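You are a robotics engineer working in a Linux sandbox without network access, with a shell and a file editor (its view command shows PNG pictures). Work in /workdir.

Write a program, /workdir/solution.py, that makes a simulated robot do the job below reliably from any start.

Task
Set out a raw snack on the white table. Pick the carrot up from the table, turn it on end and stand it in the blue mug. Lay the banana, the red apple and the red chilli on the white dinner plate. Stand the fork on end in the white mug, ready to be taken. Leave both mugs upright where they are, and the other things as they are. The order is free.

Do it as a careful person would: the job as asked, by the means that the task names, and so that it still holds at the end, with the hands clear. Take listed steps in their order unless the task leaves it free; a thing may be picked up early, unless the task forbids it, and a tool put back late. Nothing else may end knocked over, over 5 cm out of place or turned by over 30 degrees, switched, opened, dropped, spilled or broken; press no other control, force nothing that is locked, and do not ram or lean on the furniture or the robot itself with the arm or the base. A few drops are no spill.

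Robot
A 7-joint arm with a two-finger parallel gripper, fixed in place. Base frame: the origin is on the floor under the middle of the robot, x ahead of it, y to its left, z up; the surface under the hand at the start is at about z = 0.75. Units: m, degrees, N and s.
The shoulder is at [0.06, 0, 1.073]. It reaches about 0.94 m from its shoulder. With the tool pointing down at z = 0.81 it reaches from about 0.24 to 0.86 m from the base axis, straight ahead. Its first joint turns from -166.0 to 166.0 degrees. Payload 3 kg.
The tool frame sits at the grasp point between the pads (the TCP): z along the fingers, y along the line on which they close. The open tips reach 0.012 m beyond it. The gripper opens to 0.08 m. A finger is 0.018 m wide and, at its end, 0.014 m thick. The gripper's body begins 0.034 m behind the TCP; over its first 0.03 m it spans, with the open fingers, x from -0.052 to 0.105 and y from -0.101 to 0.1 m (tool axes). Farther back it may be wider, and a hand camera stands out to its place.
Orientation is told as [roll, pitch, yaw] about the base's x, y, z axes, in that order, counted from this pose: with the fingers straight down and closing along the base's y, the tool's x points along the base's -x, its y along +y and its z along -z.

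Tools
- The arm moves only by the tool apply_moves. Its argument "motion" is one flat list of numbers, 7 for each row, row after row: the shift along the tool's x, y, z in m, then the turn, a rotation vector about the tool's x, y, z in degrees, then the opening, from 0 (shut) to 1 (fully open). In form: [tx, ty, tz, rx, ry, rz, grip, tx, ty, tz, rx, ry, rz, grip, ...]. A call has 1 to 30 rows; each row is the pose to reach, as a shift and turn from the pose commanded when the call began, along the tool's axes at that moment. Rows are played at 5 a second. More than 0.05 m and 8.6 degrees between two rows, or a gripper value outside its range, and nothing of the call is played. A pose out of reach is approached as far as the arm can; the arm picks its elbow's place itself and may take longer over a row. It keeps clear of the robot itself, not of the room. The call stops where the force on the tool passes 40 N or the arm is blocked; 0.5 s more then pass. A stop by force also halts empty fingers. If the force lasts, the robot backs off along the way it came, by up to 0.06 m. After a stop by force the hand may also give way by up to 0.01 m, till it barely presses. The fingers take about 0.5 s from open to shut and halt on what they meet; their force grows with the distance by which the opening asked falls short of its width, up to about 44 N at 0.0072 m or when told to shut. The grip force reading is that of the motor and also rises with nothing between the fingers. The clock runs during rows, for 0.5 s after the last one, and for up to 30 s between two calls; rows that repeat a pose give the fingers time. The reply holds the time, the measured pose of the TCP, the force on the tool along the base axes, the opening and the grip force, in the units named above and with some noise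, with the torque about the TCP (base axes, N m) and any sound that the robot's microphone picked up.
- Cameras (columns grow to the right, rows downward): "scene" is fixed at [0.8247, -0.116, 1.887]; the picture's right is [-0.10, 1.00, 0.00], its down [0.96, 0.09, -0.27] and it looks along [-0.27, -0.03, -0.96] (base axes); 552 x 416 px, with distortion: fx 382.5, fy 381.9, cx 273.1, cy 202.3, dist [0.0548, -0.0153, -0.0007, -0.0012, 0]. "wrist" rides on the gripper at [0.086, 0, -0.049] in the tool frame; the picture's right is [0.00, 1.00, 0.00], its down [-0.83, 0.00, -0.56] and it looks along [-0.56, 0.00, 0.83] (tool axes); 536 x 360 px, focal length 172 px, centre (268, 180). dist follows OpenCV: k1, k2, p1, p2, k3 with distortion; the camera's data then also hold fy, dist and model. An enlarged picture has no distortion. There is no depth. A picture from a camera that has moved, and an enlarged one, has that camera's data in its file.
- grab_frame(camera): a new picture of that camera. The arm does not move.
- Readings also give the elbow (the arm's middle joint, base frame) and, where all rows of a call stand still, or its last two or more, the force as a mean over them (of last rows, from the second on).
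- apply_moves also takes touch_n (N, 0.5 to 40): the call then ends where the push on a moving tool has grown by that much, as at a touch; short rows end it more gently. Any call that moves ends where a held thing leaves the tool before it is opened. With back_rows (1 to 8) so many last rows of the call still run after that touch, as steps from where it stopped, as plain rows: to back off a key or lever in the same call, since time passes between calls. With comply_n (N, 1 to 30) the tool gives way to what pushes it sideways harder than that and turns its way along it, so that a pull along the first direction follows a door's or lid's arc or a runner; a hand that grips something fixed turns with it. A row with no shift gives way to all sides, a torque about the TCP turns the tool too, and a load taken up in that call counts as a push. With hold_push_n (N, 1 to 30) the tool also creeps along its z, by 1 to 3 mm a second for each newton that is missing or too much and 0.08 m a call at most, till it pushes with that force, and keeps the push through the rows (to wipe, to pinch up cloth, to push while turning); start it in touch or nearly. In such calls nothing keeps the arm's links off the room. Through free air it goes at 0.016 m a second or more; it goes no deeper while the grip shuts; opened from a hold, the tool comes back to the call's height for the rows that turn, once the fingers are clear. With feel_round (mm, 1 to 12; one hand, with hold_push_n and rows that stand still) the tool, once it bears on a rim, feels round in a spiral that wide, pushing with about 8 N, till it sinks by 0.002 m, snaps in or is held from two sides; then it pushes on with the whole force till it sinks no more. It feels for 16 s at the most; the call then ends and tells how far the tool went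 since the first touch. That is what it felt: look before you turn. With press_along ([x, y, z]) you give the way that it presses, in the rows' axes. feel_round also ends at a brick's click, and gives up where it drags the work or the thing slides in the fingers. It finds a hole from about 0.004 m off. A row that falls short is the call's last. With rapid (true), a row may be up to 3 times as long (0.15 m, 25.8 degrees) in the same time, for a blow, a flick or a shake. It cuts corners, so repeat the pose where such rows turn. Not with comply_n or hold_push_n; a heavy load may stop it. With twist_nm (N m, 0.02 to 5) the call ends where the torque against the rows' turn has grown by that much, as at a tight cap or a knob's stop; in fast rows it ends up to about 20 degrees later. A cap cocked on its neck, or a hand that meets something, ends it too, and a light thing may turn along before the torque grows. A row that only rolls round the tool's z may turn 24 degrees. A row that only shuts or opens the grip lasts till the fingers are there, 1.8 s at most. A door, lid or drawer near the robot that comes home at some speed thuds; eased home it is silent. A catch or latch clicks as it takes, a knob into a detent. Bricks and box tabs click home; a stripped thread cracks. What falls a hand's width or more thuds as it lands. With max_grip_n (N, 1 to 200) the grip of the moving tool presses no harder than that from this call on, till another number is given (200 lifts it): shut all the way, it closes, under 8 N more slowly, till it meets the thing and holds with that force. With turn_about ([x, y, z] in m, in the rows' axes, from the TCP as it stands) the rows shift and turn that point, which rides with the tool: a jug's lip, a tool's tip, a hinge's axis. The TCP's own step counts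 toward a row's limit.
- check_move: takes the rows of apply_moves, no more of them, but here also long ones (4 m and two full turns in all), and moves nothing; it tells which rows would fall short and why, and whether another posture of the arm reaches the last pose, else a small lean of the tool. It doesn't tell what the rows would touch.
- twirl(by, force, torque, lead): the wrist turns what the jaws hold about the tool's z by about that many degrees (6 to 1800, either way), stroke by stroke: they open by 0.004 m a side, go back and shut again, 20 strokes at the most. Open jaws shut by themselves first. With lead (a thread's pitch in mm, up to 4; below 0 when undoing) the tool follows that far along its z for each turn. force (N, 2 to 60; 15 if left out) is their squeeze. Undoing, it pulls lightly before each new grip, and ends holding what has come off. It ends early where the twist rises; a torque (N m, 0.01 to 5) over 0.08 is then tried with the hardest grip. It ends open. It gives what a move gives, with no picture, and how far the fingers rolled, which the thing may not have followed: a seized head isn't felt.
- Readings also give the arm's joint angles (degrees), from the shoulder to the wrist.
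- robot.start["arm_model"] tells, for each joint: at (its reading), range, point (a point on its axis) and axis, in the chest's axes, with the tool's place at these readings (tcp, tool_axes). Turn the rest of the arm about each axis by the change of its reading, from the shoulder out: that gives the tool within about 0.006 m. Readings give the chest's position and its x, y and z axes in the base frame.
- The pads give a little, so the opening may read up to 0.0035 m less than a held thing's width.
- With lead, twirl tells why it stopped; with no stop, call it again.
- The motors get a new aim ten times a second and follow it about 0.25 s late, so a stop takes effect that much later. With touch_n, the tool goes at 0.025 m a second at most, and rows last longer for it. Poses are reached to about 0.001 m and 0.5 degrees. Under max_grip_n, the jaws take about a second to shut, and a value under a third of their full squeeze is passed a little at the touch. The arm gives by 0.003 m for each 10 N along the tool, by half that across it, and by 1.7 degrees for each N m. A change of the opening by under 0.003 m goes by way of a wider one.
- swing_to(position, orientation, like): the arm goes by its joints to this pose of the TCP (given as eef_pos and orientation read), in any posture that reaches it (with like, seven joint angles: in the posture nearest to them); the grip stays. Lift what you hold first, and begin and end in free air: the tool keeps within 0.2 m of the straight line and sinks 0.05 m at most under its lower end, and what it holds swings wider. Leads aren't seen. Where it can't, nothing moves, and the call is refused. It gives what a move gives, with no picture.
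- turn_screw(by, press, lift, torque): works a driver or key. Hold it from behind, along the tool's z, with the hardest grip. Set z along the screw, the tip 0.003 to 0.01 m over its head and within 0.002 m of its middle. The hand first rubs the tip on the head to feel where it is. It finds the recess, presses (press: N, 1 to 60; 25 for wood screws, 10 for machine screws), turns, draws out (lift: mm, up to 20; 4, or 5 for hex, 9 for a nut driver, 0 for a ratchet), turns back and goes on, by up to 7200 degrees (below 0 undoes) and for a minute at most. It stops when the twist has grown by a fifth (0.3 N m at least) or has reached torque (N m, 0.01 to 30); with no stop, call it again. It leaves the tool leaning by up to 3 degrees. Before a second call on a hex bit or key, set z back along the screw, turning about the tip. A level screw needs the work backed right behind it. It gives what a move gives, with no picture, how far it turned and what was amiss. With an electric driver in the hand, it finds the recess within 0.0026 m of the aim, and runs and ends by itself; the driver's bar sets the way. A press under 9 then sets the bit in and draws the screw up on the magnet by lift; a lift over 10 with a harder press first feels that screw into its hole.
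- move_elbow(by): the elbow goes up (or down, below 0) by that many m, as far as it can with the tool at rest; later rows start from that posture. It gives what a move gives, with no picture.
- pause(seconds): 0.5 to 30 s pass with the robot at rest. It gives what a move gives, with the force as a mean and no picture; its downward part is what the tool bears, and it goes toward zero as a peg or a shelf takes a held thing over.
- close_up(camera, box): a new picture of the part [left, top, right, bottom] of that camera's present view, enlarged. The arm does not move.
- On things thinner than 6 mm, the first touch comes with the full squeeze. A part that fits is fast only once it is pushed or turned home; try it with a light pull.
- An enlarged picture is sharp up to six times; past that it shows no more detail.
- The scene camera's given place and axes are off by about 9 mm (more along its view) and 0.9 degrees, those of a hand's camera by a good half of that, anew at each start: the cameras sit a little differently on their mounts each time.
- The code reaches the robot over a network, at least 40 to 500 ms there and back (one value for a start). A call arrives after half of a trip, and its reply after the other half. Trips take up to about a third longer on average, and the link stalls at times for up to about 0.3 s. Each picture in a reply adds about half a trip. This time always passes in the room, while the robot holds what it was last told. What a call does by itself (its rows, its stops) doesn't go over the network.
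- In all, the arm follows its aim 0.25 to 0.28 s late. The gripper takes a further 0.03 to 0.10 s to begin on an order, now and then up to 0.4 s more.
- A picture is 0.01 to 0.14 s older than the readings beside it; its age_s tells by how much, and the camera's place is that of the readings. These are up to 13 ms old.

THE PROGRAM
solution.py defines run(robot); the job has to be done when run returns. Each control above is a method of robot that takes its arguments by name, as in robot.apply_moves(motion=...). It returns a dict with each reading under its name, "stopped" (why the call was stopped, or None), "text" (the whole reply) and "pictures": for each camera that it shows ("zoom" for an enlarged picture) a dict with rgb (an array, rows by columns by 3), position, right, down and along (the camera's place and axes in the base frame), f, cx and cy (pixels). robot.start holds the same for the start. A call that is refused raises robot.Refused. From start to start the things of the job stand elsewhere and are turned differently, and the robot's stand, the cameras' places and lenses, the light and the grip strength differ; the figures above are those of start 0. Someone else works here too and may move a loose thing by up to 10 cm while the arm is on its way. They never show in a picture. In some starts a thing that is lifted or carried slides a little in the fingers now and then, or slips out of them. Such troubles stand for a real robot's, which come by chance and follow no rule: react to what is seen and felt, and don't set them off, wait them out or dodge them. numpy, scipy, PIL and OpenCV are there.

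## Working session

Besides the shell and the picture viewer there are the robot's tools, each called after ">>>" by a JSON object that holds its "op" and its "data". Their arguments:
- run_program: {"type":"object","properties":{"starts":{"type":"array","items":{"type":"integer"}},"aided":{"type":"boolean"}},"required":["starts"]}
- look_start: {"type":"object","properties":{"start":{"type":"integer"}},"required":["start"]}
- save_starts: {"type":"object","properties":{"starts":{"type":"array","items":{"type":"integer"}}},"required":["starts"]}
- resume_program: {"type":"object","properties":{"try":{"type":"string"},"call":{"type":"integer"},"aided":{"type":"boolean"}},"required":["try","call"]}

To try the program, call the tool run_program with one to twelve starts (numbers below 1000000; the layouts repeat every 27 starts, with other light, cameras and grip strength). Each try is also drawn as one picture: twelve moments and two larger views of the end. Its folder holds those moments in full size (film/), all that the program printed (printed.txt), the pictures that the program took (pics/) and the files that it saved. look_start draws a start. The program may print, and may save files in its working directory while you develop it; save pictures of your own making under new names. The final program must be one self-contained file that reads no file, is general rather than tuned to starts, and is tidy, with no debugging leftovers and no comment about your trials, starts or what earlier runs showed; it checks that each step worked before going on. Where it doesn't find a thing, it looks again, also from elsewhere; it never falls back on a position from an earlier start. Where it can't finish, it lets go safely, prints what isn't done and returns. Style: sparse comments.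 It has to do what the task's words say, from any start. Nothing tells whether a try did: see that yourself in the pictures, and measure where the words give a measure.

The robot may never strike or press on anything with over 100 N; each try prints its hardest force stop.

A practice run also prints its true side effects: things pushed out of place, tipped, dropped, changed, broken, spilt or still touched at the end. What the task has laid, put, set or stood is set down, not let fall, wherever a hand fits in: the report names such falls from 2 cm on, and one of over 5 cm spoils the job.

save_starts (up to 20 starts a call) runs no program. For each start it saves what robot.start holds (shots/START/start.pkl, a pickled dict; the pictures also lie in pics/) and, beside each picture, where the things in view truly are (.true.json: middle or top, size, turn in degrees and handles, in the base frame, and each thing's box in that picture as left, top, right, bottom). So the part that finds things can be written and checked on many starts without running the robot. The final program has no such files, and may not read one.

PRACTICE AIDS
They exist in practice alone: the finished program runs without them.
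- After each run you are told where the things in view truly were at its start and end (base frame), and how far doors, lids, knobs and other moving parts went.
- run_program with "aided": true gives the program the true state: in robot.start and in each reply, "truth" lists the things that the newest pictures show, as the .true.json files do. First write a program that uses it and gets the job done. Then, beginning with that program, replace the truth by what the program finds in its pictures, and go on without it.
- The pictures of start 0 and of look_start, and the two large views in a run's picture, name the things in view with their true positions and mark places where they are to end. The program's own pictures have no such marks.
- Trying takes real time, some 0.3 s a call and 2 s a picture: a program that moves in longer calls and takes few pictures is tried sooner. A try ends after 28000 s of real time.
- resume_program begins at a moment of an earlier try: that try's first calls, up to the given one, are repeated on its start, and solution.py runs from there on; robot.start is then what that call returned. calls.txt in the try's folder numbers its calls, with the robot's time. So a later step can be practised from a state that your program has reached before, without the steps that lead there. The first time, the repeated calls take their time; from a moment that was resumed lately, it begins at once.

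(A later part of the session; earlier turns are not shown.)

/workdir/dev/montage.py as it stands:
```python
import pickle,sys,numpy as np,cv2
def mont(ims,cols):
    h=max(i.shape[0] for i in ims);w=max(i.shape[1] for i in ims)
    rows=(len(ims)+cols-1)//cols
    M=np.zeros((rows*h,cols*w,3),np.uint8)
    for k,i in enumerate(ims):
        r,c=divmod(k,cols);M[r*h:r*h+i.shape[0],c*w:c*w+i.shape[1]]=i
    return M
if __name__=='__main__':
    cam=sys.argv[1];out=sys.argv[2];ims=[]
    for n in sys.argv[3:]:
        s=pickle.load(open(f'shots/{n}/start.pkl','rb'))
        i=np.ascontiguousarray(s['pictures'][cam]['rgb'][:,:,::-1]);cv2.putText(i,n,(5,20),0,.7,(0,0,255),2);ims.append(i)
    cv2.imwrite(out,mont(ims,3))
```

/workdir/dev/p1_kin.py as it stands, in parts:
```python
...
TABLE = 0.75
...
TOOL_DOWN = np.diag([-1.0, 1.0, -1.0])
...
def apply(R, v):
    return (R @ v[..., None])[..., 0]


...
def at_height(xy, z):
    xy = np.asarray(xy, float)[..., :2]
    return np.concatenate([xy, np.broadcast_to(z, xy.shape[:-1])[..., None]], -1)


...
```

```bash
cd /workdir; ls runs; grep -v '^go' runs/*_start5/printed.txt | cut -c1-200; grep '^go' runs/*_start5/printed.txt | head -5
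```

```text
003_start0
004_start0
004_start5
{'carrot0': array([0.467, 0.053]), 'mug1': array([0.588, 0.174]), 'banana2': array([0.695, 0.292]), 'dinner plate3': array([0.3  , 0.408]), 'apple4': array([0.622, 0.   ]), 'chilli5': array([0.802, 0.
swing 2.9 80 [-0.3  0.3  0.1] 0.26 None [ 0.6  0.2 -0.6 -0.2 -0.   0.3  0.2] [ 31.  -1.  -0. 126. -34.  71. -56.]
swing 3.7 53 [-0.6 -0.4 -0.1] 0.33 None [ 1.2 -0.2 -1.7  0.5  0.7 -0.4 -0.1] [ 24.  34.  -0.  72. -11. 106. -19.]
swing 2.8 41 [-0.   0.  -0.3] 0.35 None [-1.4  0.   1.4 -0.1  0.   0.  -0.3] [ 27.  -3.  -0. 114.  -1.  72. -16.]
swing 4.9 135 [ 0.3  0.4 -0.2] 0.21 None [ 2.1  0.2 -2.  -0.2 -0.7  0.3  0.7] [  12.  -18.   -1.  139.   -2.   56. -151.]
swing 2.4 34 [-0.2  0.2 -0.1] 0.08 None [ 0.3  0.  -0.2 -0.1 -0.4  0.3  0.3] [  18.  -41.   -2.  164.  -37.   33. -120.]
station [0.47 0.05] 90.0 0.0 1.08
swing 3.5 71 [0.2 0.3 0.3] 0.27 None [-1.5 -0.1  1.4  0.1  0.1 -0.2 -0.2] [ 31.  -9.  -0. 134. -21.  68. -49.]
station [0.59 0.17] 120.0 0.0 0.6
swing 2.5 18 [0.1 0.3 0.2] 0.1 None [-4.7  0.1  5.  -0.2 -0.9  0.4  0.6] [ 36.   8.  -0. 115. -26.  62. -71.]
station [0.7  0.29] 150.0 0.0 0.71
swing 2.7 22 [ 0.3  0.1 -0.3] 0.28 None [-2.5  0.3  2.9 -0.4 -1.4  0.8  0.6] [ 38.  24.  -0.  95. -26.  55. -99.]
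station [0.3  0.41] 180.0 0.0 0.85
swing 3.2 45 [-0.7  0.   0.3] 0.21 None [-2.6 -0.1  2.6 -0.1  0.5  0.  -0.4] [ 75.  -7.  -0. 136. -30.  49. -86.]
station [0.62 0.  ] 120.0 0.0 0.93
swing 3.5 49 [ 0.5 -0.8 -0.6] 0.22 None [ 5.8  0.2 -5.9 -0.2  0.1  0.1 -0.2] [ 18.   0.  -0. 127. -29.  52. -85.]
station [0.8  0.44] 210.0 0.0 1.45
swing 3.7 78 [-0.3  0.3  0.6] 0.1 None [-1.4  0.1  2.2 -0.1 -2.   0.2  0.8] [  32.   46.    4.   63.   -6.   48. -173.]
station [ 0.3  -0.22] 30.0 0.0 1.8
swing 5.2 143 [-0.5 -0.2 -0.5] 0.1 None [-0.5 -0.   0.4  0.   0.1  0.  -0.1] [-14. -29.  -0. 152. -17.  74. -37.]
station [ 0.51 -0.13] 60.0 0.0 0.66
swing 2.5 22 [ 0.3  1.  -0.1] 0.29 None [-7.8  0.   7.9 -0.   0.1  0.1 -0.4] [  5.  -2.  -0. 126. -20.  71. -46.]
swing 3.5 68 [-0.8 -0.2  0.1] 0.31 None [ 2.5  0.  -2.2  0.  -1.   0.1  0.8] [-75. -32.  -0. 138.  -0.  74.  -8.]
go 22.6 3 [-0.2  2.5 -0.8] 0.45 None [ 25.7 -24.   -2.5 149.1 -23.9  66.8 -54.5]
go 25.0 3 [ 0.4 -4.1 -0.4] 0.21 None [ 22.8  -7.4  -5.4 133.2 -25.6  63.7 -59. ]
go 29.9 3 [ 0.9  0.4 -0.3] 0.15 None [ 28.1  -6.8   2.4 133.8 -27.7  56.4 -73.2]
go 32.2 3 [-1.1 -1.5 -0.6] 0.14 None [ 25.1   7.6   0.2 116.6 -27.8  57.1 -79. ]
go 37.3 3 [-2.6 -0.4 -0.4] 0.21 None [ 31.4   7.5   1.6 118.5 -28.7  46.7 -98.4]
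```

```bash
cd /workdir; (cat dev/p1_kin.py; echo "_f=open('dbg.txt','w')
def print(*a): _f.write(' '.join(map(str,a))+'\n'); _f.flush()"; cat dev/x2.py) > solution.py
cat > dev/show.py <<'E'
import pickle,cv2,sys,glob
sys.path.insert(0,'dev')
from montage import mont
L=pickle.load(open(sorted(glob.glob(f'runs/*_start{sys.argv[1]}/log.pkl'))[-1],'rb'))
print(L[0][2]['keys'])
cv2.imwrite('view/a.png',mont([l[1]['rgb'][:,:,::-1] for l in L if l[0] in ('cal0','cal2','cal4','fingers','scene') or l[0].endswith('_0')][:12],3))
E
python3 dev/show.py 5
```

```text
['stopped', 'text', 'taken', 'truth', 'pictures']
```

>>> {"op": "run_program", "data": {"starts": [2,10,11,12,14,20,23,25], "aided": true}}

```text
start 2: the program ran to its end; ended at 94 s after 65 calls; force stops 0; side effects: none; picture: runs/005_start2/film.png
truly, at the start (base frame, m): carrot middle [0.383, 0.237, 0.766], turned 33.0 degrees; mug middle [0.64, 0.228, 0.797], turned -58.0 degrees; banana middle [0.745, 0.342, 0.766]; dinner plate middle [0.45, 0.46, 0.762], turned 0.0 degrees; apple middle [0.803, 0.063, 0.783], turned 91.0 degrees; chilli middle [0.8, 0.439, 0.759], turned -169.0 degrees; fork middle [0.305, -0.177, 0.761], turned 33.0 degrees; mug middle [0.593, 0.098, 0.797], turned 8.0 degrees
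truly, at the end (base frame, m): carrot middle [0.383, 0.237, 0.766], turned 33.0 degrees; mug middle [0.64, 0.228, 0.797], turned -58.0 degrees; banana middle [0.745, 0.342, 0.766]; dinner plate middle [0.45, 0.46, 0.762], turned 0.0 degrees; apple middle [0.803, 0.063, 0.783], turned 91.0 degrees; chilli middle [0.8, 0.439, 0.759], turned -169.0 degrees; fork middle [0.305, -0.177, 0.761], turned 33.0 degrees; mug middle [0.593, 0.098, 0.797], turned 8.0 degrees; potato middle [0.35, -0.299, 0.774], turned 0.0 degrees

start 10: the program ran to its end; ended at 83 s after 65 calls; force stops 0; side effects: none; picture: runs/005_start10/film.png
truly, at the start (base frame, m): carrot middle [0.419, 0.182, 0.766], turned -152.0 degrees; mug middle [0.561, 0.395, 0.797], turned -115.0 degrees; banana middle [0.568, 0.627, 0.766]; dinner plate middle [0.294, 0.471, 0.762], turned -46.0 degrees; apple middle [0.749, 0.354, 0.783], turned -39.0 degrees; chilli middle [0.469, 0.679, 0.759], turned 38.0 degrees; fork middle [0.53, 0.03, 0.761], turned -111.0 degrees; mug middle [0.805, 0.224, 0.797], turned -18.0 degrees; raisin bagel middle [0.401, 0.745, 0.769]
truly, at the end (base frame, m): carrot middle [0.419, 0.182, 0.766], turned -152.0 degrees; mug middle [0.561, 0.395, 0.797], turned -115.0 degrees; banana middle [0.568, 0.627, 0.766]; dinner plate middle [0.294, 0.471, 0.762], turned -46.0 degrees; apple middle [0.749, 0.354, 0.783], turned -39.0 degrees; chilli middle [0.469, 0.679, 0.759], turned 38.0 degrees; fork middle [0.53, 0.03, 0.761], turned -111.0 degrees; mug middle [0.805, 0.224, 0.797], turned -18.0 degrees

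start 11: the program ran to its end; ended at 86 s after 65 calls; force stops 0; side effects: none; picture: runs/005_start11/film.png
truly, at the start (base frame, m): carrot middle [0.923, -0.038, 0.766], turned 28.0 degrees; mug middle [0.765, -0.064, 0.797], turned 72.0 degrees; banana middle [0.555, -0.242, 0.766]; dinner plate middle [0.871, -0.312, 0.762], turned 86.0 degrees; apple middle [0.573, 0.223, 0.783], turned 79.0 degrees; chilli middle [0.428, -0.444, 0.759], turned -13.0 degrees; fork middle [0.858, 0.264, 0.761], turned 39.0 degrees; mug middle [0.865, 0.11, 0.797], turned 57.0 degrees; takeout bowl middle [0.481, -0.108, 0.785], turned -180.0 degrees
truly, at the end (base frame, m): carrot middle [0.923, -0.038, 0.766], turned 28.0 degrees; mug middle [0.765, -0.064, 0.797], turned 72.0 degrees; banana middle [0.555, -0.242, 0.766]; dinner plate middle [0.871, -0.312, 0.762], turned 86.0 degrees; apple middle [0.573, 0.223, 0.783], turned 79.0 degrees; chilli middle [0.428, -0.444, 0.759], turned -13.0 degrees; fork middle [0.858, 0.264, 0.761], turned 39.0 degrees; mug middle [0.865, 0.11, 0.797], turned 57.0 degrees
truly, parts that move: clamp release lever turns from 0 (shut) to 20 (open) degrees: -0 at the start, -0 to -0 on the way, -0 at the end; clamp jaw slides from -27 (shut) to 30 (open) mm: -0.8 at the start, -0.8 to -0.8 on the way, -0.8 at the end

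start 12: the program ran to its end; ended at 77 s after 65 calls; force stops 0; side effects: none; picture: runs/005_start12/film.png
truly, at the start (base frame, m): carrot middle [0.342, 0.199, 0.766], turned -46.0 degrees; mug middle [0.433, 0.579, 0.797], turned -24.0 degrees; banana middle [0.426, 0.768, 0.766]; dinner plate middle [0.168, 0.46, 0.762], turned -145.0 degrees; apple middle [0.656, 0.551, 0.783], turned 118.0 degrees; chilli middle [0.205, 0.751, 0.759], turned 152.0 degrees; fork middle [0.573, 0.222, 0.761], turned 87.0 degrees; mug middle [0.462, 0.347, 0.797], turned 115.0 degrees
truly, at the end (base frame, m): carrot middle [0.342, 0.199, 0.766], turned -46.0 degrees; mug middle [0.433, 0.579, 0.797], turned -24.0 degrees; banana middle [0.426, 0.768, 0.766]; dinner plate middle [0.168, 0.46, 0.762], turned -145.0 degrees; apple middle [0.656, 0.551, 0.783], turned 118.0 degrees; chilli middle [0.205, 0.751, 0.759], turned 152.0 degrees; fork middle [0.573, 0.222, 0.761], turned 87.0 degrees; mug middle [0.462, 0.347, 0.797], turned 115.0 degrees

start 14: the program ran to its end; ended at 74 s after 65 calls; force stops 0; side effects: none; picture: runs/005_start14/film.png
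truly, at the start (base frame, m): carrot middle [0.247, 0.343, 0.766], turned -106.0 degrees; mug middle [0.553, 0.319, 0.797], turned -2.0 degrees; banana middle [0.695, 0.492, 0.766]; dinner plate middle [0.39, 0.583, 0.762], turned 0.0 degrees; apple middle [0.865, 0.195, 0.783], turned 39.0 degrees; chilli middle [0.625, 0.594, 0.759], turned -180.0 degrees; fork middle [0.298, 0.159, 0.761], turned -49.0 degrees; mug middle [0.461, 0.123, 0.797], turned 168.0 degrees
truly, at the end (base frame, m): carrot middle [0.247, 0.343, 0.766], turned -106.0 degrees; mug middle [0.553, 0.319, 0.797], turned -2.0 degrees; banana middle [0.695, 0.492, 0.766]; dinner plate middle [0.39, 0.583, 0.762], turned 0.0 degrees; apple middle [0.865, 0.195, 0.783], turned 39.0 degrees; chilli middle [0.625, 0.594, 0.759], turned -180.0 degrees; fork middle [0.298, 0.159, 0.761], turned -49.0 degrees; mug middle [0.461, 0.123, 0.797], turned 168.0 degrees; potato middle [0.3, -0.149, 0.774], turned 0.0 degrees

start 20: the program ran to its end; ended at 72 s after 65 calls; force stops 0; side effects: none; picture: runs/005_start20/film.png
truly, at the start (base frame, m): carrot middle [0.416, -0.308, 0.766], turned 76.0 degrees; mug middle [0.29, -0.552, 0.797], turned 159.0 degrees; banana middle [0.442, -0.695, 0.766]; dinner plate middle [0.681, -0.304, 0.762], turned 109.0 degrees; apple middle [0.153, -0.814, 0.783], turned -46.0 degrees; chilli middle [0.611, -0.545, 0.759], turned 29.0 degrees; fork middle [0.155, -0.25, 0.761], turned -55.0 degrees; mug middle [0.002, -0.38, 0.797], turned 89.0 degrees
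truly, at the end (base frame, m): carrot middle [0.416, -0.308, 0.766], turned 76.0 degrees; mug middle [0.29, -0.552, 0.797], turned 159.0 degrees; banana middle [0.442, -0.695, 0.766]; dinner plate middle [0.681, -0.304, 0.762], turned 109.0 degrees; apple middle [0.153, -0.814, 0.783], turned -46.0 degrees; chilli middle [0.611, -0.545, 0.759], turned 29.0 degrees; fork middle [0.155, -0.25, 0.761], turned -55.0 degrees; mug middle [0.002, -0.38, 0.797], turned 89.0 degrees

start 23: the program ran to its end; ended at 70 s after 65 calls; force stops 0; side effects: none; picture: runs/005_start23/film.png
truly, at the start (base frame, m): carrot middle [0.236, -0.237, 0.766], turned 4.0 degrees; mug middle [0.441, -0.511, 0.797], turned 127.0 degrees; banana middle [0.542, -0.695, 0.766]; dinner plate middle [0.704, -0.293, 0.762], turned -95.0 degrees; apple middle [0.037, -0.621, 0.783], turned -139.0 degrees; chilli middle [0.65, -0.652, 0.759], turned 100.0 degrees; fork middle [0.289, -0.308, 0.761], turned 176.0 degrees; mug middle [0.162, -0.483, 0.797], turned -35.0 degrees; potato middle [-0.099, -0.3, 0.774], turned -90.0 degrees; masking tape middle [-0.16, -0.51, 0.762], turned -90.0 degrees
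truly, at the end (base frame, m): carrot middle [0.236, -0.237, 0.766], turned 4.0 degrees; mug middle [0.441, -0.511, 0.797], turned 127.0 degrees; banana middle [0.542, -0.695, 0.766]; dinner plate middle [0.704, -0.293, 0.762], turned -95.0 degrees; apple middle [0.037, -0.621, 0.783], turned -139.0 degrees; chilli middle [0.65, -0.652, 0.759], turned 100.0 degrees; fork middle [0.289, -0.308, 0.761], turned 176.0 degrees; mug middle [0.162, -0.483, 0.797], turned -35.0 degrees

start 25: the program ran to its end; ended at 70 s after 65 calls; force stops 0; side effects: none; picture: runs/005_start25/film.png
truly, at the start (base frame, m): carrot middle [0.333, -0.15, 0.766], turned -78.0 degrees; mug middle [0.542, -0.129, 0.797], turned 61.0 degrees; banana middle [0.745, 0.042, 0.766]; dinner plate middle [0.377, 0.151, 0.762], turned 87.0 degrees; apple middle [0.586, -0.444, 0.783], turned -123.0 degrees; chilli middle [0.883, 0.259, 0.759], turned 38.0 degrees; fork middle [0.391, -0.422, 0.761], turned 84.0 degrees; mug middle [0.531, -0.301, 0.797], turned -26.0 degrees; potato middle [0.35, -0.599, 0.774], turned 0.0 degrees
truly, at the end (base frame, m): carrot middle [0.333, -0.15, 0.766], turned -78.0 degrees; mug middle [0.542, -0.129, 0.797], turned 61.0 degrees; banana middle [0.745, 0.042, 0.766]; dinner plate middle [0.377, 0.151, 0.762], turned 87.0 degrees; apple middle [0.586, -0.444, 0.783], turned -123.0 degrees; chilli middle [0.883, 0.259, 0.759], turned 38.0 degrees; fork middle [0.391, -0.422, 0.761], turned 84.0 degrees; mug middle [0.531, -0.301, 0.797], turned -26.0 degrees
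truly, parts that move: clamp release lever turns from 0 (shut) to 20 (open) degrees: -0 at the start, -0 to -0 on the way, -0 at the end; clamp jaw slides from -27 (shut) to 30 (open) mm: -0.8 at the start, -0.8 to -0.8 on the way, -0.8 at the end
```

View /workdir/view/a.png

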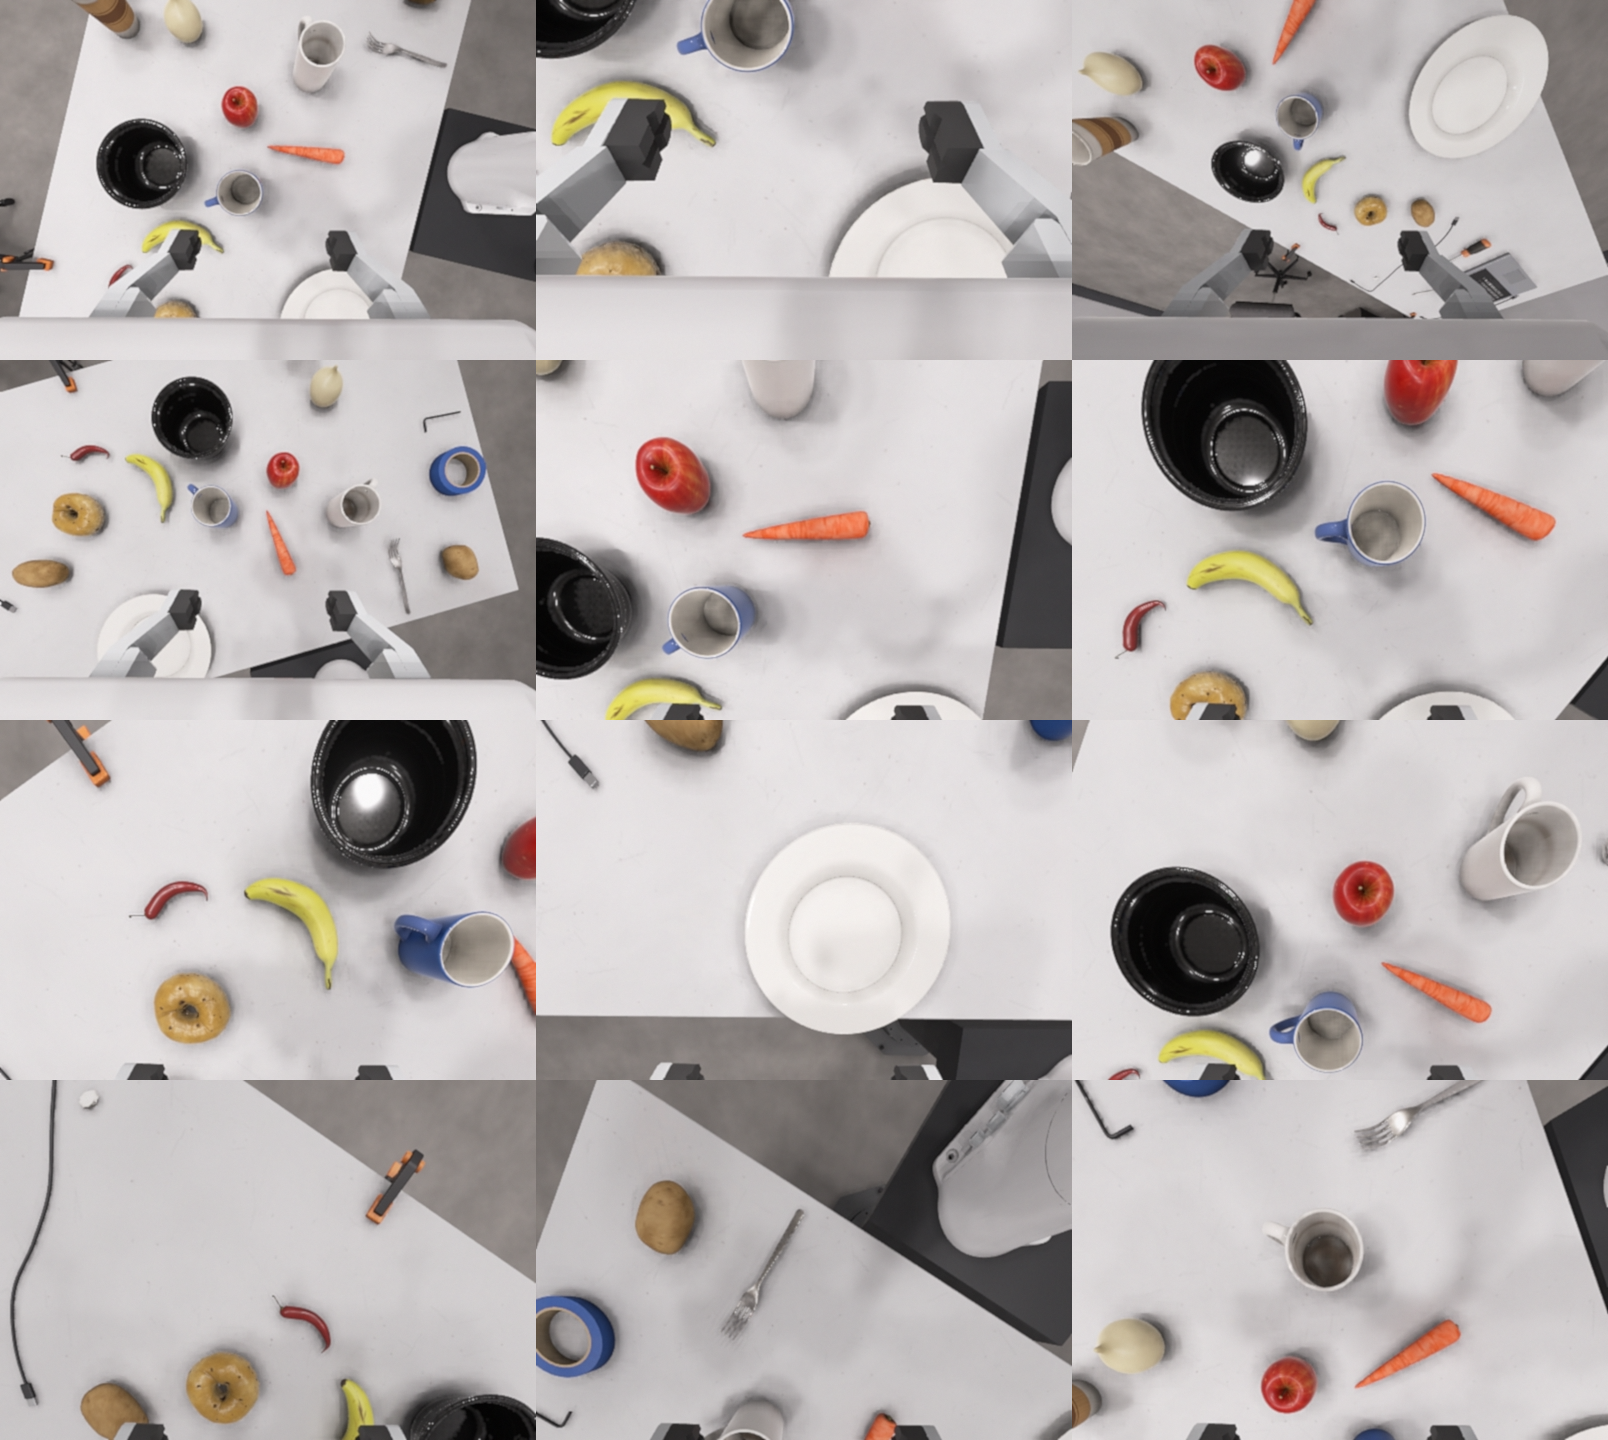

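```bash
cd /workdir; cat > dev/t_mount.py <<'E'
exec(open('dev/p1_kin.py').read())
import pickle,sys
sys.path.insert(0,'dev')
from montage import mont
ims=[]
for n in range(40):
    s=pickle.load(open(f'shots/{n}/start.pkl','rb')); w=s['pictures']['wrist']
    R=Rotation.from_euler('xyz',s['orientation'],degrees=True).as_matrix()@TOOL_DOWN
    a=R.T@w['along']; sc=s['pictures']['scene']
    print(n,(R.T@(w['position']-s['eef_pos'])).round(3),np.degrees(np.arctan2(-a[0],a[2])).round(1),(R.T@w['right']).round(2),w['rgb'].shape[:2],'dist' in w,sc['rgb'].shape[:2],np.round(sc.get('dist',[0])[0],2),sc.get('model'),end=' | ' if n%2==0 else '\n')
    ims.append(cv2.resize(w['rgb'][:,:,::-1],None,fx=.5,fy=.5,interpolation=cv2.INTER_AREA))
cv2.imwrite('view/a.png',mont(ims[:24],6))
E
python3 dev/t_mount.py
```

```text
0 [ 0.086 -0.001 -0.048] 34.2 [-0.  1.  0.] (360, 536) False (416, 552) 0.05 radial | 1 [ 0.086  0.    -0.049] 34.3 [0. 1. 0.] (360, 536) False (416, 552) 0.05 radial
2 [ 0.086 -0.    -0.048] 34.3 [-0.  1.  0.] (360, 536) False (416, 552) 0.05 radial | 3 [ 0.086 -0.    -0.048] 34.2 [-0.  1. -0.] (360, 536) False (416, 552) 0.05 radial
4 [ 0.086  0.    -0.048] 34.2 [ 0.  1. -0.] (360, 536) False (416, 552) 0.05 radial | 5 [ 0.086  0.    -0.049] 34.2 [-0.  1. -0.] (360, 536) False (416, 552) 0.05 radial
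6 [ 0.086  0.    -0.049] 34.2 [-0.  1. -0.] (360, 536) False (416, 552) 0.05 radial | 7 [ 0.086  0.    -0.049] 34.2 [-0.  1.  0.] (360, 536) False (416, 552) 0.05 radial
8 [ 0.086 -0.    -0.049] 34.2 [-0.  1.  0.] (360, 536) False (416, 552) 0.05 radial | 9 [ 0.086  0.    -0.048] 34.1 [ 0.  1. -0.] (360, 536) False (416, 552) 0.05 radial
10 [ 0.086  0.    -0.048] 34.3 [0. 1. 0.] (360, 536) False (416, 552) 0.05 radial | 11 [ 0.086  0.    -0.049] 34.2 [0. 1. 0.] (360, 536) False (416, 552) 0.05 radial
12 [ 0.086 -0.    -0.049] 34.2 [-0.  1.  0.] (360, 536) False (416, 552) 0.05 radial | 13 [ 0.086 -0.    -0.049] 34.2 [-0.  1.  0.] (360, 536) False (416, 552) 0.05 radial
14 [ 0.086  0.    -0.049] 34.1 [-0.  1.  0.] (360, 536) False (416, 552) 0.05 radial | 15 [ 0.086  0.    -0.048] 34.3 [-0.  1. -0.] (360, 536) False (416, 552) 0.05 radial
16 [ 0.086  0.    -0.048] 34.2 [-0.  1. -0.] (360, 536) False (416, 552) 0.05 radial | 17 [ 0.086  0.    -0.048] 34.2 [0. 1. 0.] (360, 536) False (416, 552) 0.05 radial
18 [ 0.086  0.    -0.049] 34.3 [-0.  1. -0.] (360, 536) False (416, 552) 0.05 radial | 19 [ 0.086 -0.    -0.049] 34.3 [ 0.  1. -0.] (360, 536) False (416, 552) 0.05 radial
20 [ 0.086  0.001 -0.048] 34.1 [-0.  1.  0.] (360, 536) False (416, 552) 0.05 radial | 21 [ 0.086 -0.    -0.049] 34.2 [ 0.  1. -0.] (360, 536) False (416, 552) 0.05 radial
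22 [ 0.087  0.    -0.048] 34.3 [-0.  1.  0.] (360, 536) False (416, 552) 0.05 radial | 23 [ 0.086  0.    -0.049] 34.1 [-0.  1.  0.] (360, 536) False (416, 552) 0.05 radial
24 [ 0.086 -0.    -0.048] 34.2 [-0.  1. -0.] (360, 536) False (416, 552) 0.05 radial | 25 [ 0.086 -0.001 -0.049] 34.2 [0. 1. 0.] (360, 536) False (416, 552) 0.05 radial
26 [ 0.086  0.    -0.049] 34.2 [0. 1. 0.] (360, 536) False (416, 552) 0.05 radial | 27 [ 0.085 -0.    -0.046] 34.3 [-0.  1.  0.] (360, 536) False (416, 552) 0.05 radial
28 [ 0.086  0.    -0.048] 34.3 [0. 1. 0.] (360, 536) False (416, 552) 0.05 radial | 29 [ 0.086 -0.    -0.049] 34.1 [-0.  1.  0.] (360, 536) False (416, 552) 0.05 radial
30 [ 0.086  0.001 -0.048] 34.3 [-0.  1.  0.] (360, 536) False (416, 552) 0.05 radial | 31 [ 0.086  0.    -0.049] 34.2 [0. 1. 0.] (360, 536) False (416, 552) 0.05 radial
32 [ 0.087  0.    -0.049] 34.2 [-0.  1.  0.] (360, 536) False (416, 552) 0.05 radial | 33 [ 0.086  0.    -0.048] 34.3 [-0.  1. -0.] (360, 536) False (416, 552) 0.05 radial
34 [ 0.086  0.    -0.048] 34.2 [ 0.  1. -0.] (360, 536) False (416, 552) 0.05 radial | 35 [ 0.088  0.    -0.047] 34.1 [-0.  1. -0.] (360, 536) False (416, 552) 0.05 radial
36 [ 0.086  0.    -0.048] 34.2 [0. 1. 0.] (360, 536) False (416, 552) 0.05 radial | 37 [ 0.086 -0.    -0.049] 34.1 [ 0.  1. -0.] (360, 536) False (416, 552) 0.05 radial
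38 [ 0.086  0.    -0.049] 34.2 [0. 1. 0.] (360, 536) False (416, 552) 0.05 radial | 39 [ 0.086  0.    -0.048] 34.1 [-0.  1.  0.] (360, 536) False (416, 552) 0.05 radial
```

View /workdir/view/a.png

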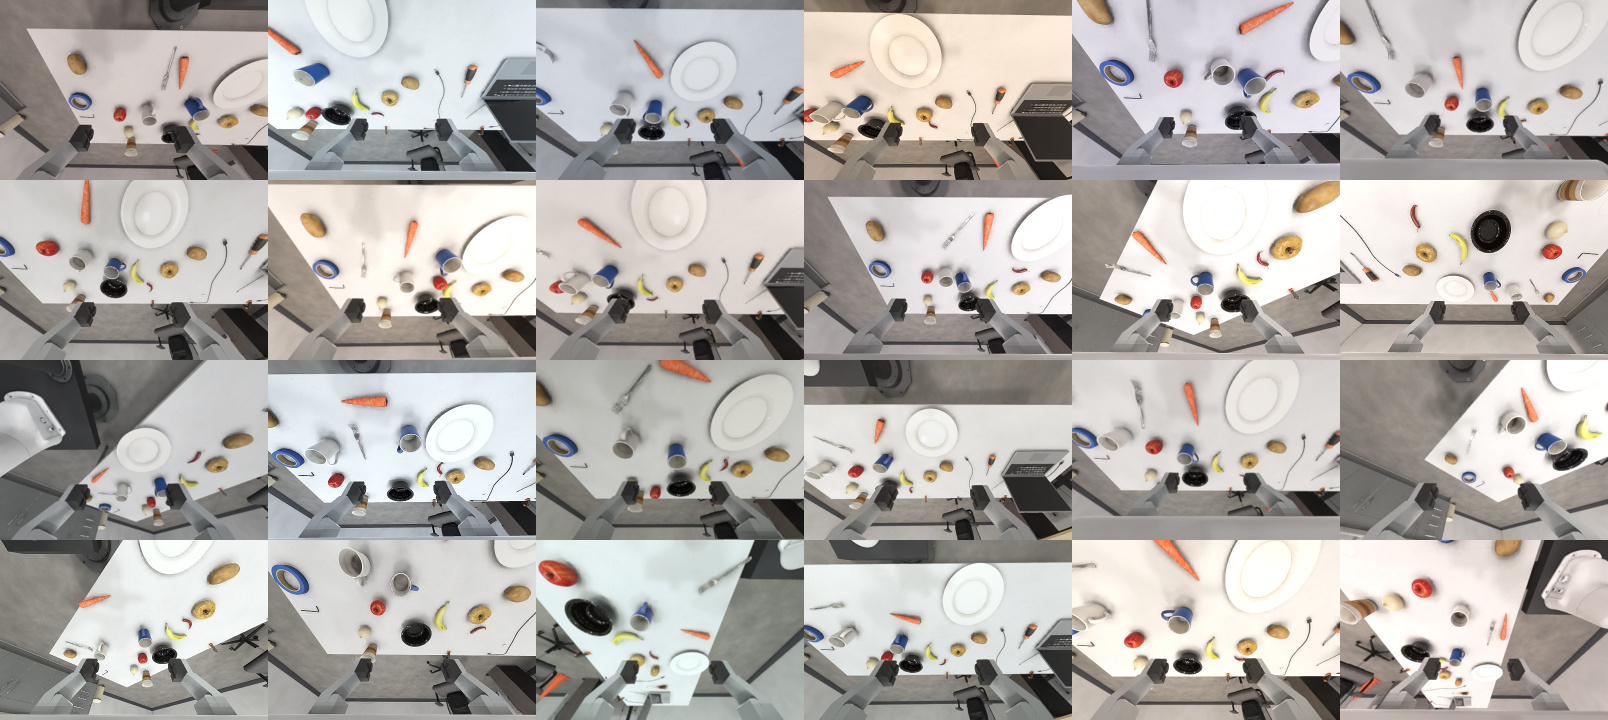

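```bash
cd /workdir; cat > dev/p2_view.py <<'E'


# ---------------------------------------------------------------- pictures

class Grid:
    """A square of cells on the table; rows run along x and columns along y."""

    def __init__(self, centre, half, step):
        self.centre = np.array(centre[:2], float)
        self.step, self.n = step, int(round(2 * half / step)) + 1
        self.origin = self.centre - step * (self.n - 1) / 2

    def xy(self, cells):
        return self.origin + self.step * np.asarray(cells)

    def cells(self, xy):
        return (np.asarray(xy)[..., :2] - self.origin) / self.step

    def all(self):
        return self.xy(np.stack(np.indices((self.n, self.n)), -1))

    def read(self, image, xy):
        i = np.clip(np.rint(self.cells(xy)).astype(int), 0, self.n - 1)
        return image[i[..., 0], i[..., 1]]


class View:
    """An undistorted picture, balanced so that the table is white, and its camera."""

    def __init__(self, picture, offset=np.zeros(6)):
        self.f, self.middle = picture["f"], np.array([picture["cx"], picture["cy"]]) - 0.5
        given = np.column_stack([picture[k] for k in ("right", "down", "along")])
        self.given = np.array(picture["position"], float), Rotation.from_matrix(given).as_matrix()
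        self.correct(offset)
        rgb = np.asarray(picture["rgb"], np.float32)
        darkest = rgb.min(2)
        low, high = np.percentile(darkest, [70, 90])
        self.rgb = rgb / np.median(rgb[(darkest >= low) & (darkest <= high)], 0)
        self.usable = np.ones(darkest.shape, np.uint8)

    def correct(self, offset):
        """Shift and turn the camera from its given place, along its own axes."""
        position, axes = self.given
        self.position = position + axes @ offset[:3]
        self.axes = axes @ Rotation.from_rotvec(offset[3:]).as_matrix()

    def pixels(self, points):
        local = (points - self.position) @ self.axes
        return self.middle + self.f * local[..., :2] / np.maximum(local[..., 2:], 1e-3)

    def rays(self, pixels):
        return at_height((pixels - self.middle) / self.f, 1.0) @ self.axes.T

    def hide(self, points):
        hull = cv2.convexHull(np.clip(self.pixels(points), -5000, 5000).astype(np.int32))
        cv2.fillConvexPoly(self.usable, hull, 0)

    def flat(self, grid, z, image=None):
        """The picture as cast onto the level plane at height z, and where that is seen."""
        camera = np.array([[self.f, 0, self.middle[0]], [0, self.f, self.middle[1]], [0, 0, 1]])
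        plane = np.column_stack([[0, grid.step, 0], [grid.step, 0, 0], at_height(grid.origin, z) - self.position])
        warp, size = camera @ self.axes.T @ plane, (grid.n, grid.n)
        flat = cv2.warpPerspective(self.rgb if image is None else image, warp, size,
                                   flags=cv2.INTER_LINEAR | cv2.WARP_INVERSE_MAP, borderMode=cv2.BORDER_REPLICATE)
        return flat, cv2.warpPerspective(self.usable, warp, size, flags=cv2.WARP_INVERSE_MAP) > 0


def blur(image, sigma):
    return cv2.GaussianBlur(np.asarray(image, np.float32), (0, 0), sigma)


def disc(radius):
    return cv2.getStructuringElement(cv2.MORPH_ELLIPSE, (2 * int(round(radius)) + 1,) * 2)


def grow(mask, radius):
    return cv2.dilate(mask.astype(np.uint8), disc(radius)) > 0


def gradient(image):
    return np.stack([cv2.Sobel(image, cv2.CV_32F, 0, 1), cv2.Sobel(image, cv2.CV_32F, 1, 0)], -1) / 8


def track_features(views, grid, z):
    """Pixels at which marks of the first view appear in every view, with their weights."""
    flats = [v.flat(grid, z, v.rgb.mean(2)) for v in views]
    images = [np.clip(128 + 220 * (blur(f, 0.8) - blur(f, 12)), 0, 255).astype(np.uint8) for f, _ in flats]
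    inside = [~grow(~seen, 8) for _, seen in flats]
    marks = cv2.goodFeaturesToTrack(images[0], 500, 0.002, 6, mask=inside[0].astype(np.uint8), blockSize=7)
    slope = gradient(blur(images[0], 1))
    tensor = ndimage.uniform_filter(slope[..., None] * slope[..., None, :], (15, 15, 1, 1))
    tensor = grid.read(tensor, grid.xy(marks[:, 0, ::-1]))
    tensor /= np.trace(tensor, axis1=1, axis2=2)[:, None, None] + 2
    pixels, valid = [], []
    for view, image, seen in zip(views, images, inside):
        there, ok, _ = cv2.calcOpticalFlowPyrLK(images[0], image, marks, None, winSize=(15, 15), maxLevel=3)
        back, _, _ = cv2.calcOpticalFlowPyrLK(image, images[0], there, None, winSize=(15, 15), maxLevel=3)
        xy = grid.xy(there[:, 0, ::-1])
        valid.append((ok[:, 0] > 0) & (np.linalg.norm(back - marks, axis=2)[:, 0] < 0.7) & grid.read(seen, xy))
        pixels.append(view.pixels(at_height(xy, z)))
    keep = np.sum(valid, 0) >= 3
    weights = np.linalg.cholesky(tensor + 1e-3 * np.eye(2)).transpose(0, 2, 1) * np.array(valid)[..., None, None]
    return np.array(pixels)[:, keep], weights[:, keep]


def triangulate(views, pixels, weights):
    """Points that fit their rays best, and the weighted level distances that are left."""
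    rays = np.array([v.rays(px) for v, px in zip(views, pixels)])
    slopes = rays[..., :2] / rays[..., 2:]
    A = weights @ np.concatenate([np.broadcast_to(np.eye(2), slopes.shape + (2,)), -slopes[..., None]], -1)
    b = apply(A, np.array([v.position for v in views])[:, None])
    points = np.linalg.solve(np.einsum("vnij,vnik->njk", A, A), np.einsum("vnij,vni->nj", A, b)[..., None])[..., 0]
    return points, apply(A, points) - b


def mount_offset(views, centre):
    """How the hand camera truly sits, from views at several turns of the hand; None if unclear."""
    offset, spread = np.zeros(6), np.array([0.006] * 3 + [0.01] * 3)

    def misfit(scaled):
        for view in views:
            view.correct(scaled * spread)
        return np.append(triangulate(views, pixels, weights)[1].ravel() / 4e-4, scaled)

    for scales in ((5, 1), (1, 0.5)):
        pixels, weights = track_features(views, Grid(centre, 0.42, 0.0015), TABLE + 0.02)
        if pixels.shape[1] < 25:
            return None
        for scale in scales:
            offset = least_squares(misfit, offset / spread, loss="cauchy", f_scale=scale).x * spread
    left = np.abs(misfit(offset / spread))
    return offset if np.median(left[left > 0]) < 1.2 else None
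E
cat > dev/common.py <<'E'
import pickle,glob,sys,time,json
for _p in sorted(glob.glob('dev/p[1-3]*.py')): exec(open(_p).read())
sys.path.insert(0,'dev')
from montage import mont
def logs():
    for f in sorted(glob.glob('runs/00[45]_start*/log.pkl')+glob.glob('data/*_start*/log.pkl')):
        yield int(f.split('_start')[1].split('/')[0]),pickle.load(open(f,'rb'))
def calviews(L):
    vs=[View(l[1]) for l in L if l[0].startswith('cal')]
    for v in vs:
        v.usable[300:]=0; v.usable[220:,120:230]=0; v.usable[220:,306:416]=0; v.usable[260:,40:230]=0; v.usable[260:,306:496]=0
    return vs
def truth(n): 
    T=json.load(open(f'shots/{n%27}/pics/000_scene.true.json'))['things']; D={}
    for t in T:
        k=t['name']
        if k=='mug': k='white' if 'blue' in D else 'blue'
        D[k]=t
    return D
def u8(im): return np.clip(im[...,::-1]*210,0,255).astype(np.uint8).copy()
E
cat > dev/t_cal.py <<'E'
exec(open('dev/common.py').read())
offs={}
for n,L in logs():
    vs=calviews(L); t=time.time()
    o=mount_offset(vs,vs[0].position)
    px,w=track_features(vs,Grid(vs[0].position,.42,.0015),.77); P,r=triangulate(vs,px,w)
    e=[]
    T=truth(n); A=np.array(T['apple']['centre'])
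    av=[View(l[1],o) for l in L if l[0].startswith('apple')]
    g=Grid(A,.06,.0005); c=[]
    for v in av:
        f,s=v.flat(g,.786); m=ndimage.binary_fill_holes(f[...,0]>1.5*f[...,1]); l,k=ndimage.label(m); m=l==l[g.n//2,g.n//2]
        c.append(g.xy(np.argwhere(m).mean(0))-A[:2])
    # pad corners
    pv=View([l for l in L if l[0]=='fingers'][0][1],o); v0=View([l for l in L if l[0]=='fingers'][0][1])
    m=blur(pv.rgb.mean(2),1)<.35
    print(n,(o[:3]*1000).round(1),np.degrees(o[3:]).round(2),px.shape[1],(np.median(np.abs(r[r!=0]))*1000).round(2),'apple',(np.mean(c,0)*1000).round(1),round(time.time()-t,1))
    offs[n]=o
pickle.dump(offs,open('dev/offs.pkl','wb'))
ims=[]
for n,L in logs():
    pic=[l for l in L if l[0]=='fingers'][0][1]; v=View(pic,offs[n]); p,A=v.given
    a=np.radians(34.2); M=np.array([[0,-np.cos(a),-np.sin(a)],[1,0,0],[0,-np.sin(a),np.cos(a)]]); R=A@M.T; tcp=p-R@[.0859,0,-.0486]
    im=u8(v.rgb)
    for sy in (-1,1):
        for x,z in ((.009,.012),(.009,-.006),(-.009,.012),(-.009,-.006)):
            cv2.circle(im,tuple(np.rint(v.pixels(tcp+R@[x,sy*.04,z])).astype(int)),2,(0,0,255),-1)
    ims.append(im[50:270])
cv2.imwrite('view/a.png',mont(ims[:9],3))
E
python3 dev/t_cal.py
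```

```text
0 [ 0.5 -1.5 12.6] [ 0.41 -0.02 -0.91] 79 0.24 apple [ 0.4 -1.3] 1.3
5 [ 2.2  0.5 -8.5] [-0.42  0.09 -0.44] 120 0.25 apple [ 0.4 -0. ] 1.0
10 [ 0.8 -1.5 -1.3] [ 0.22 -0.26 -0.59] 220 0.13 apple [0.4 0.1] 1.3
11 [-4.8 -2.4 -3.5] [ 0.79 -0.45 -0.15] 120 0.19 apple [-0.1 -0.2] 1.0
12 [ 7.1 -1.6 10.8] [0.07 0.07 0.32] 215 0.15 apple [ 0.8 -0.6] 1.3
14 [-4.9 -1.6  2.3] [ 0.22  0.24 -0.16] 197 0.16 apple [ 0.1 -0.8] 1.3
2 [-4.6  1.8  9.7] [-0.3   0.47 -0.32] 76 0.28 apple [ 2.  -0.5] 1.4
20 [-5.  -0.6  5. ] [-0.14  0.36 -0.59] 75 0.3 apple [-1.4  0.3] 1.0
23 [-0.5 -0.7 -2.4] [-0.24  0.25 -0.8 ] 121 0.23 apple [-0.9  1. ] 0.9
25 [4.1 3.1 5.2] [ 0.56  0.04 -0.21] 117 0.23 apple [0.6 0.3] 0.9
```

View /workdir/view/a.png

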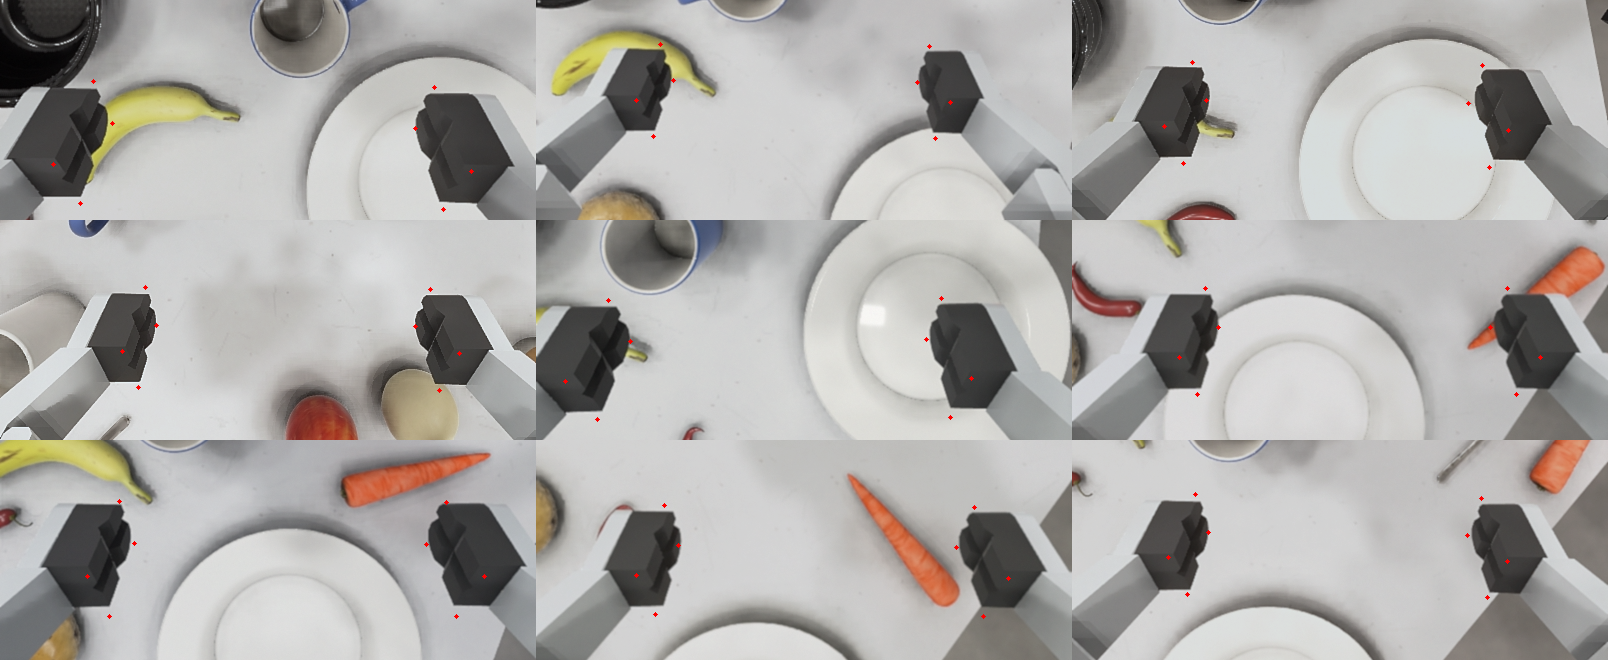

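```bash
cd /workdir; cat > dev/t_pad.py <<'E'
exec(open('dev/common.py').read())
offs=pickle.load(open('dev/offs.pkl','rb'))
a=np.radians(34.2); M=np.array([[0,-np.cos(a),-np.sin(a)],[1,0,0],[0,-np.sin(a),np.cos(a)]])
ims=[]
for n,L in logs():
    vs=calviews(L); g=np.max([v.rgb.mean(2) for v in vs],0); v=vs[0]; v.correct(offs[n])
    p,A=v.given; R=A@M.T; tcp=p-R@[.0859,0,-.0486]
    out=[]
    for th in (.45,.55):
        m=ndimage.binary_opening(g<th,disc(3)); m[:200]=0; l,k=ndimage.label(m); ar=ndimage.sum(m,l,range(1,k+1)); big=np.argsort(-ar)[:2]+1
        c=np.array(ndimage.center_of_mass(m,l,big))[:,::-1]; c=c[np.argsort(c[:,0])]
        r=v.rays(c)@R; o=(v.position-tcp)@R
        P=o+r*((0-o[0])/r[:,:1])
        out.append(f'{(P[:,1:]*1000).round(1).ravel()} {ar[big-1]}')
    print(n,*out)
    ims.append(np.clip(g[200:340,130:410]*230,0,255).astype(np.uint8)[...,None].repeat(3,2))
cv2.imwrite('view/a.png',mont(ims,5))
E
python3 dev/t_pad.py
```

```text
0 [-45.7   2.7  44.8   2.8] [1779. 1735.] [-45.7   2.6  44.8   2.9] [1841. 1809.]
5 [-45.1   3.1  44.8   3.2] [899. 869.] [-45.1   2.9  44.9   3.1] [940. 903.]
10 [-43.7   3.1  46.6   3.4] [1162. 1129.] [-43.6   3.1  46.6   3.5] [1208. 1163.]
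11 [-44.8   2.9  44.5   2.9] [1187. 1061.] [-44.8   2.9  44.5   2.9] [1192. 1066.]
12 [-44.8   2.9  45.8   3.2] [1728. 1485.] [-44.9   2.9  45.8   3.1] [1775. 1531.]
14 [-44.6   2.8  45.7   3. ] [1280. 1155.] [-44.7   2.8  45.7   2.9] [1324. 1194.]
2 [-46.1   3.6  45.7   4. ] [1591. 1491.] [-46.1   3.5  45.8   4. ] [1646. 1545.]
20 [-43.7   3.   45.4   3.4] [1305. 1165.] [-43.7   3.   45.4   3.3] [1353. 1214.]
23 [-44.6   2.7  46.    2.8] [1068. 1058.] [-44.6   2.6  46.    2.8] [1110. 1087.]
25 [-45.    2.5  44.5   2.7] [1483. 1367.] [-45.    2.5  44.5   2.7] [1502. 1377.]
```

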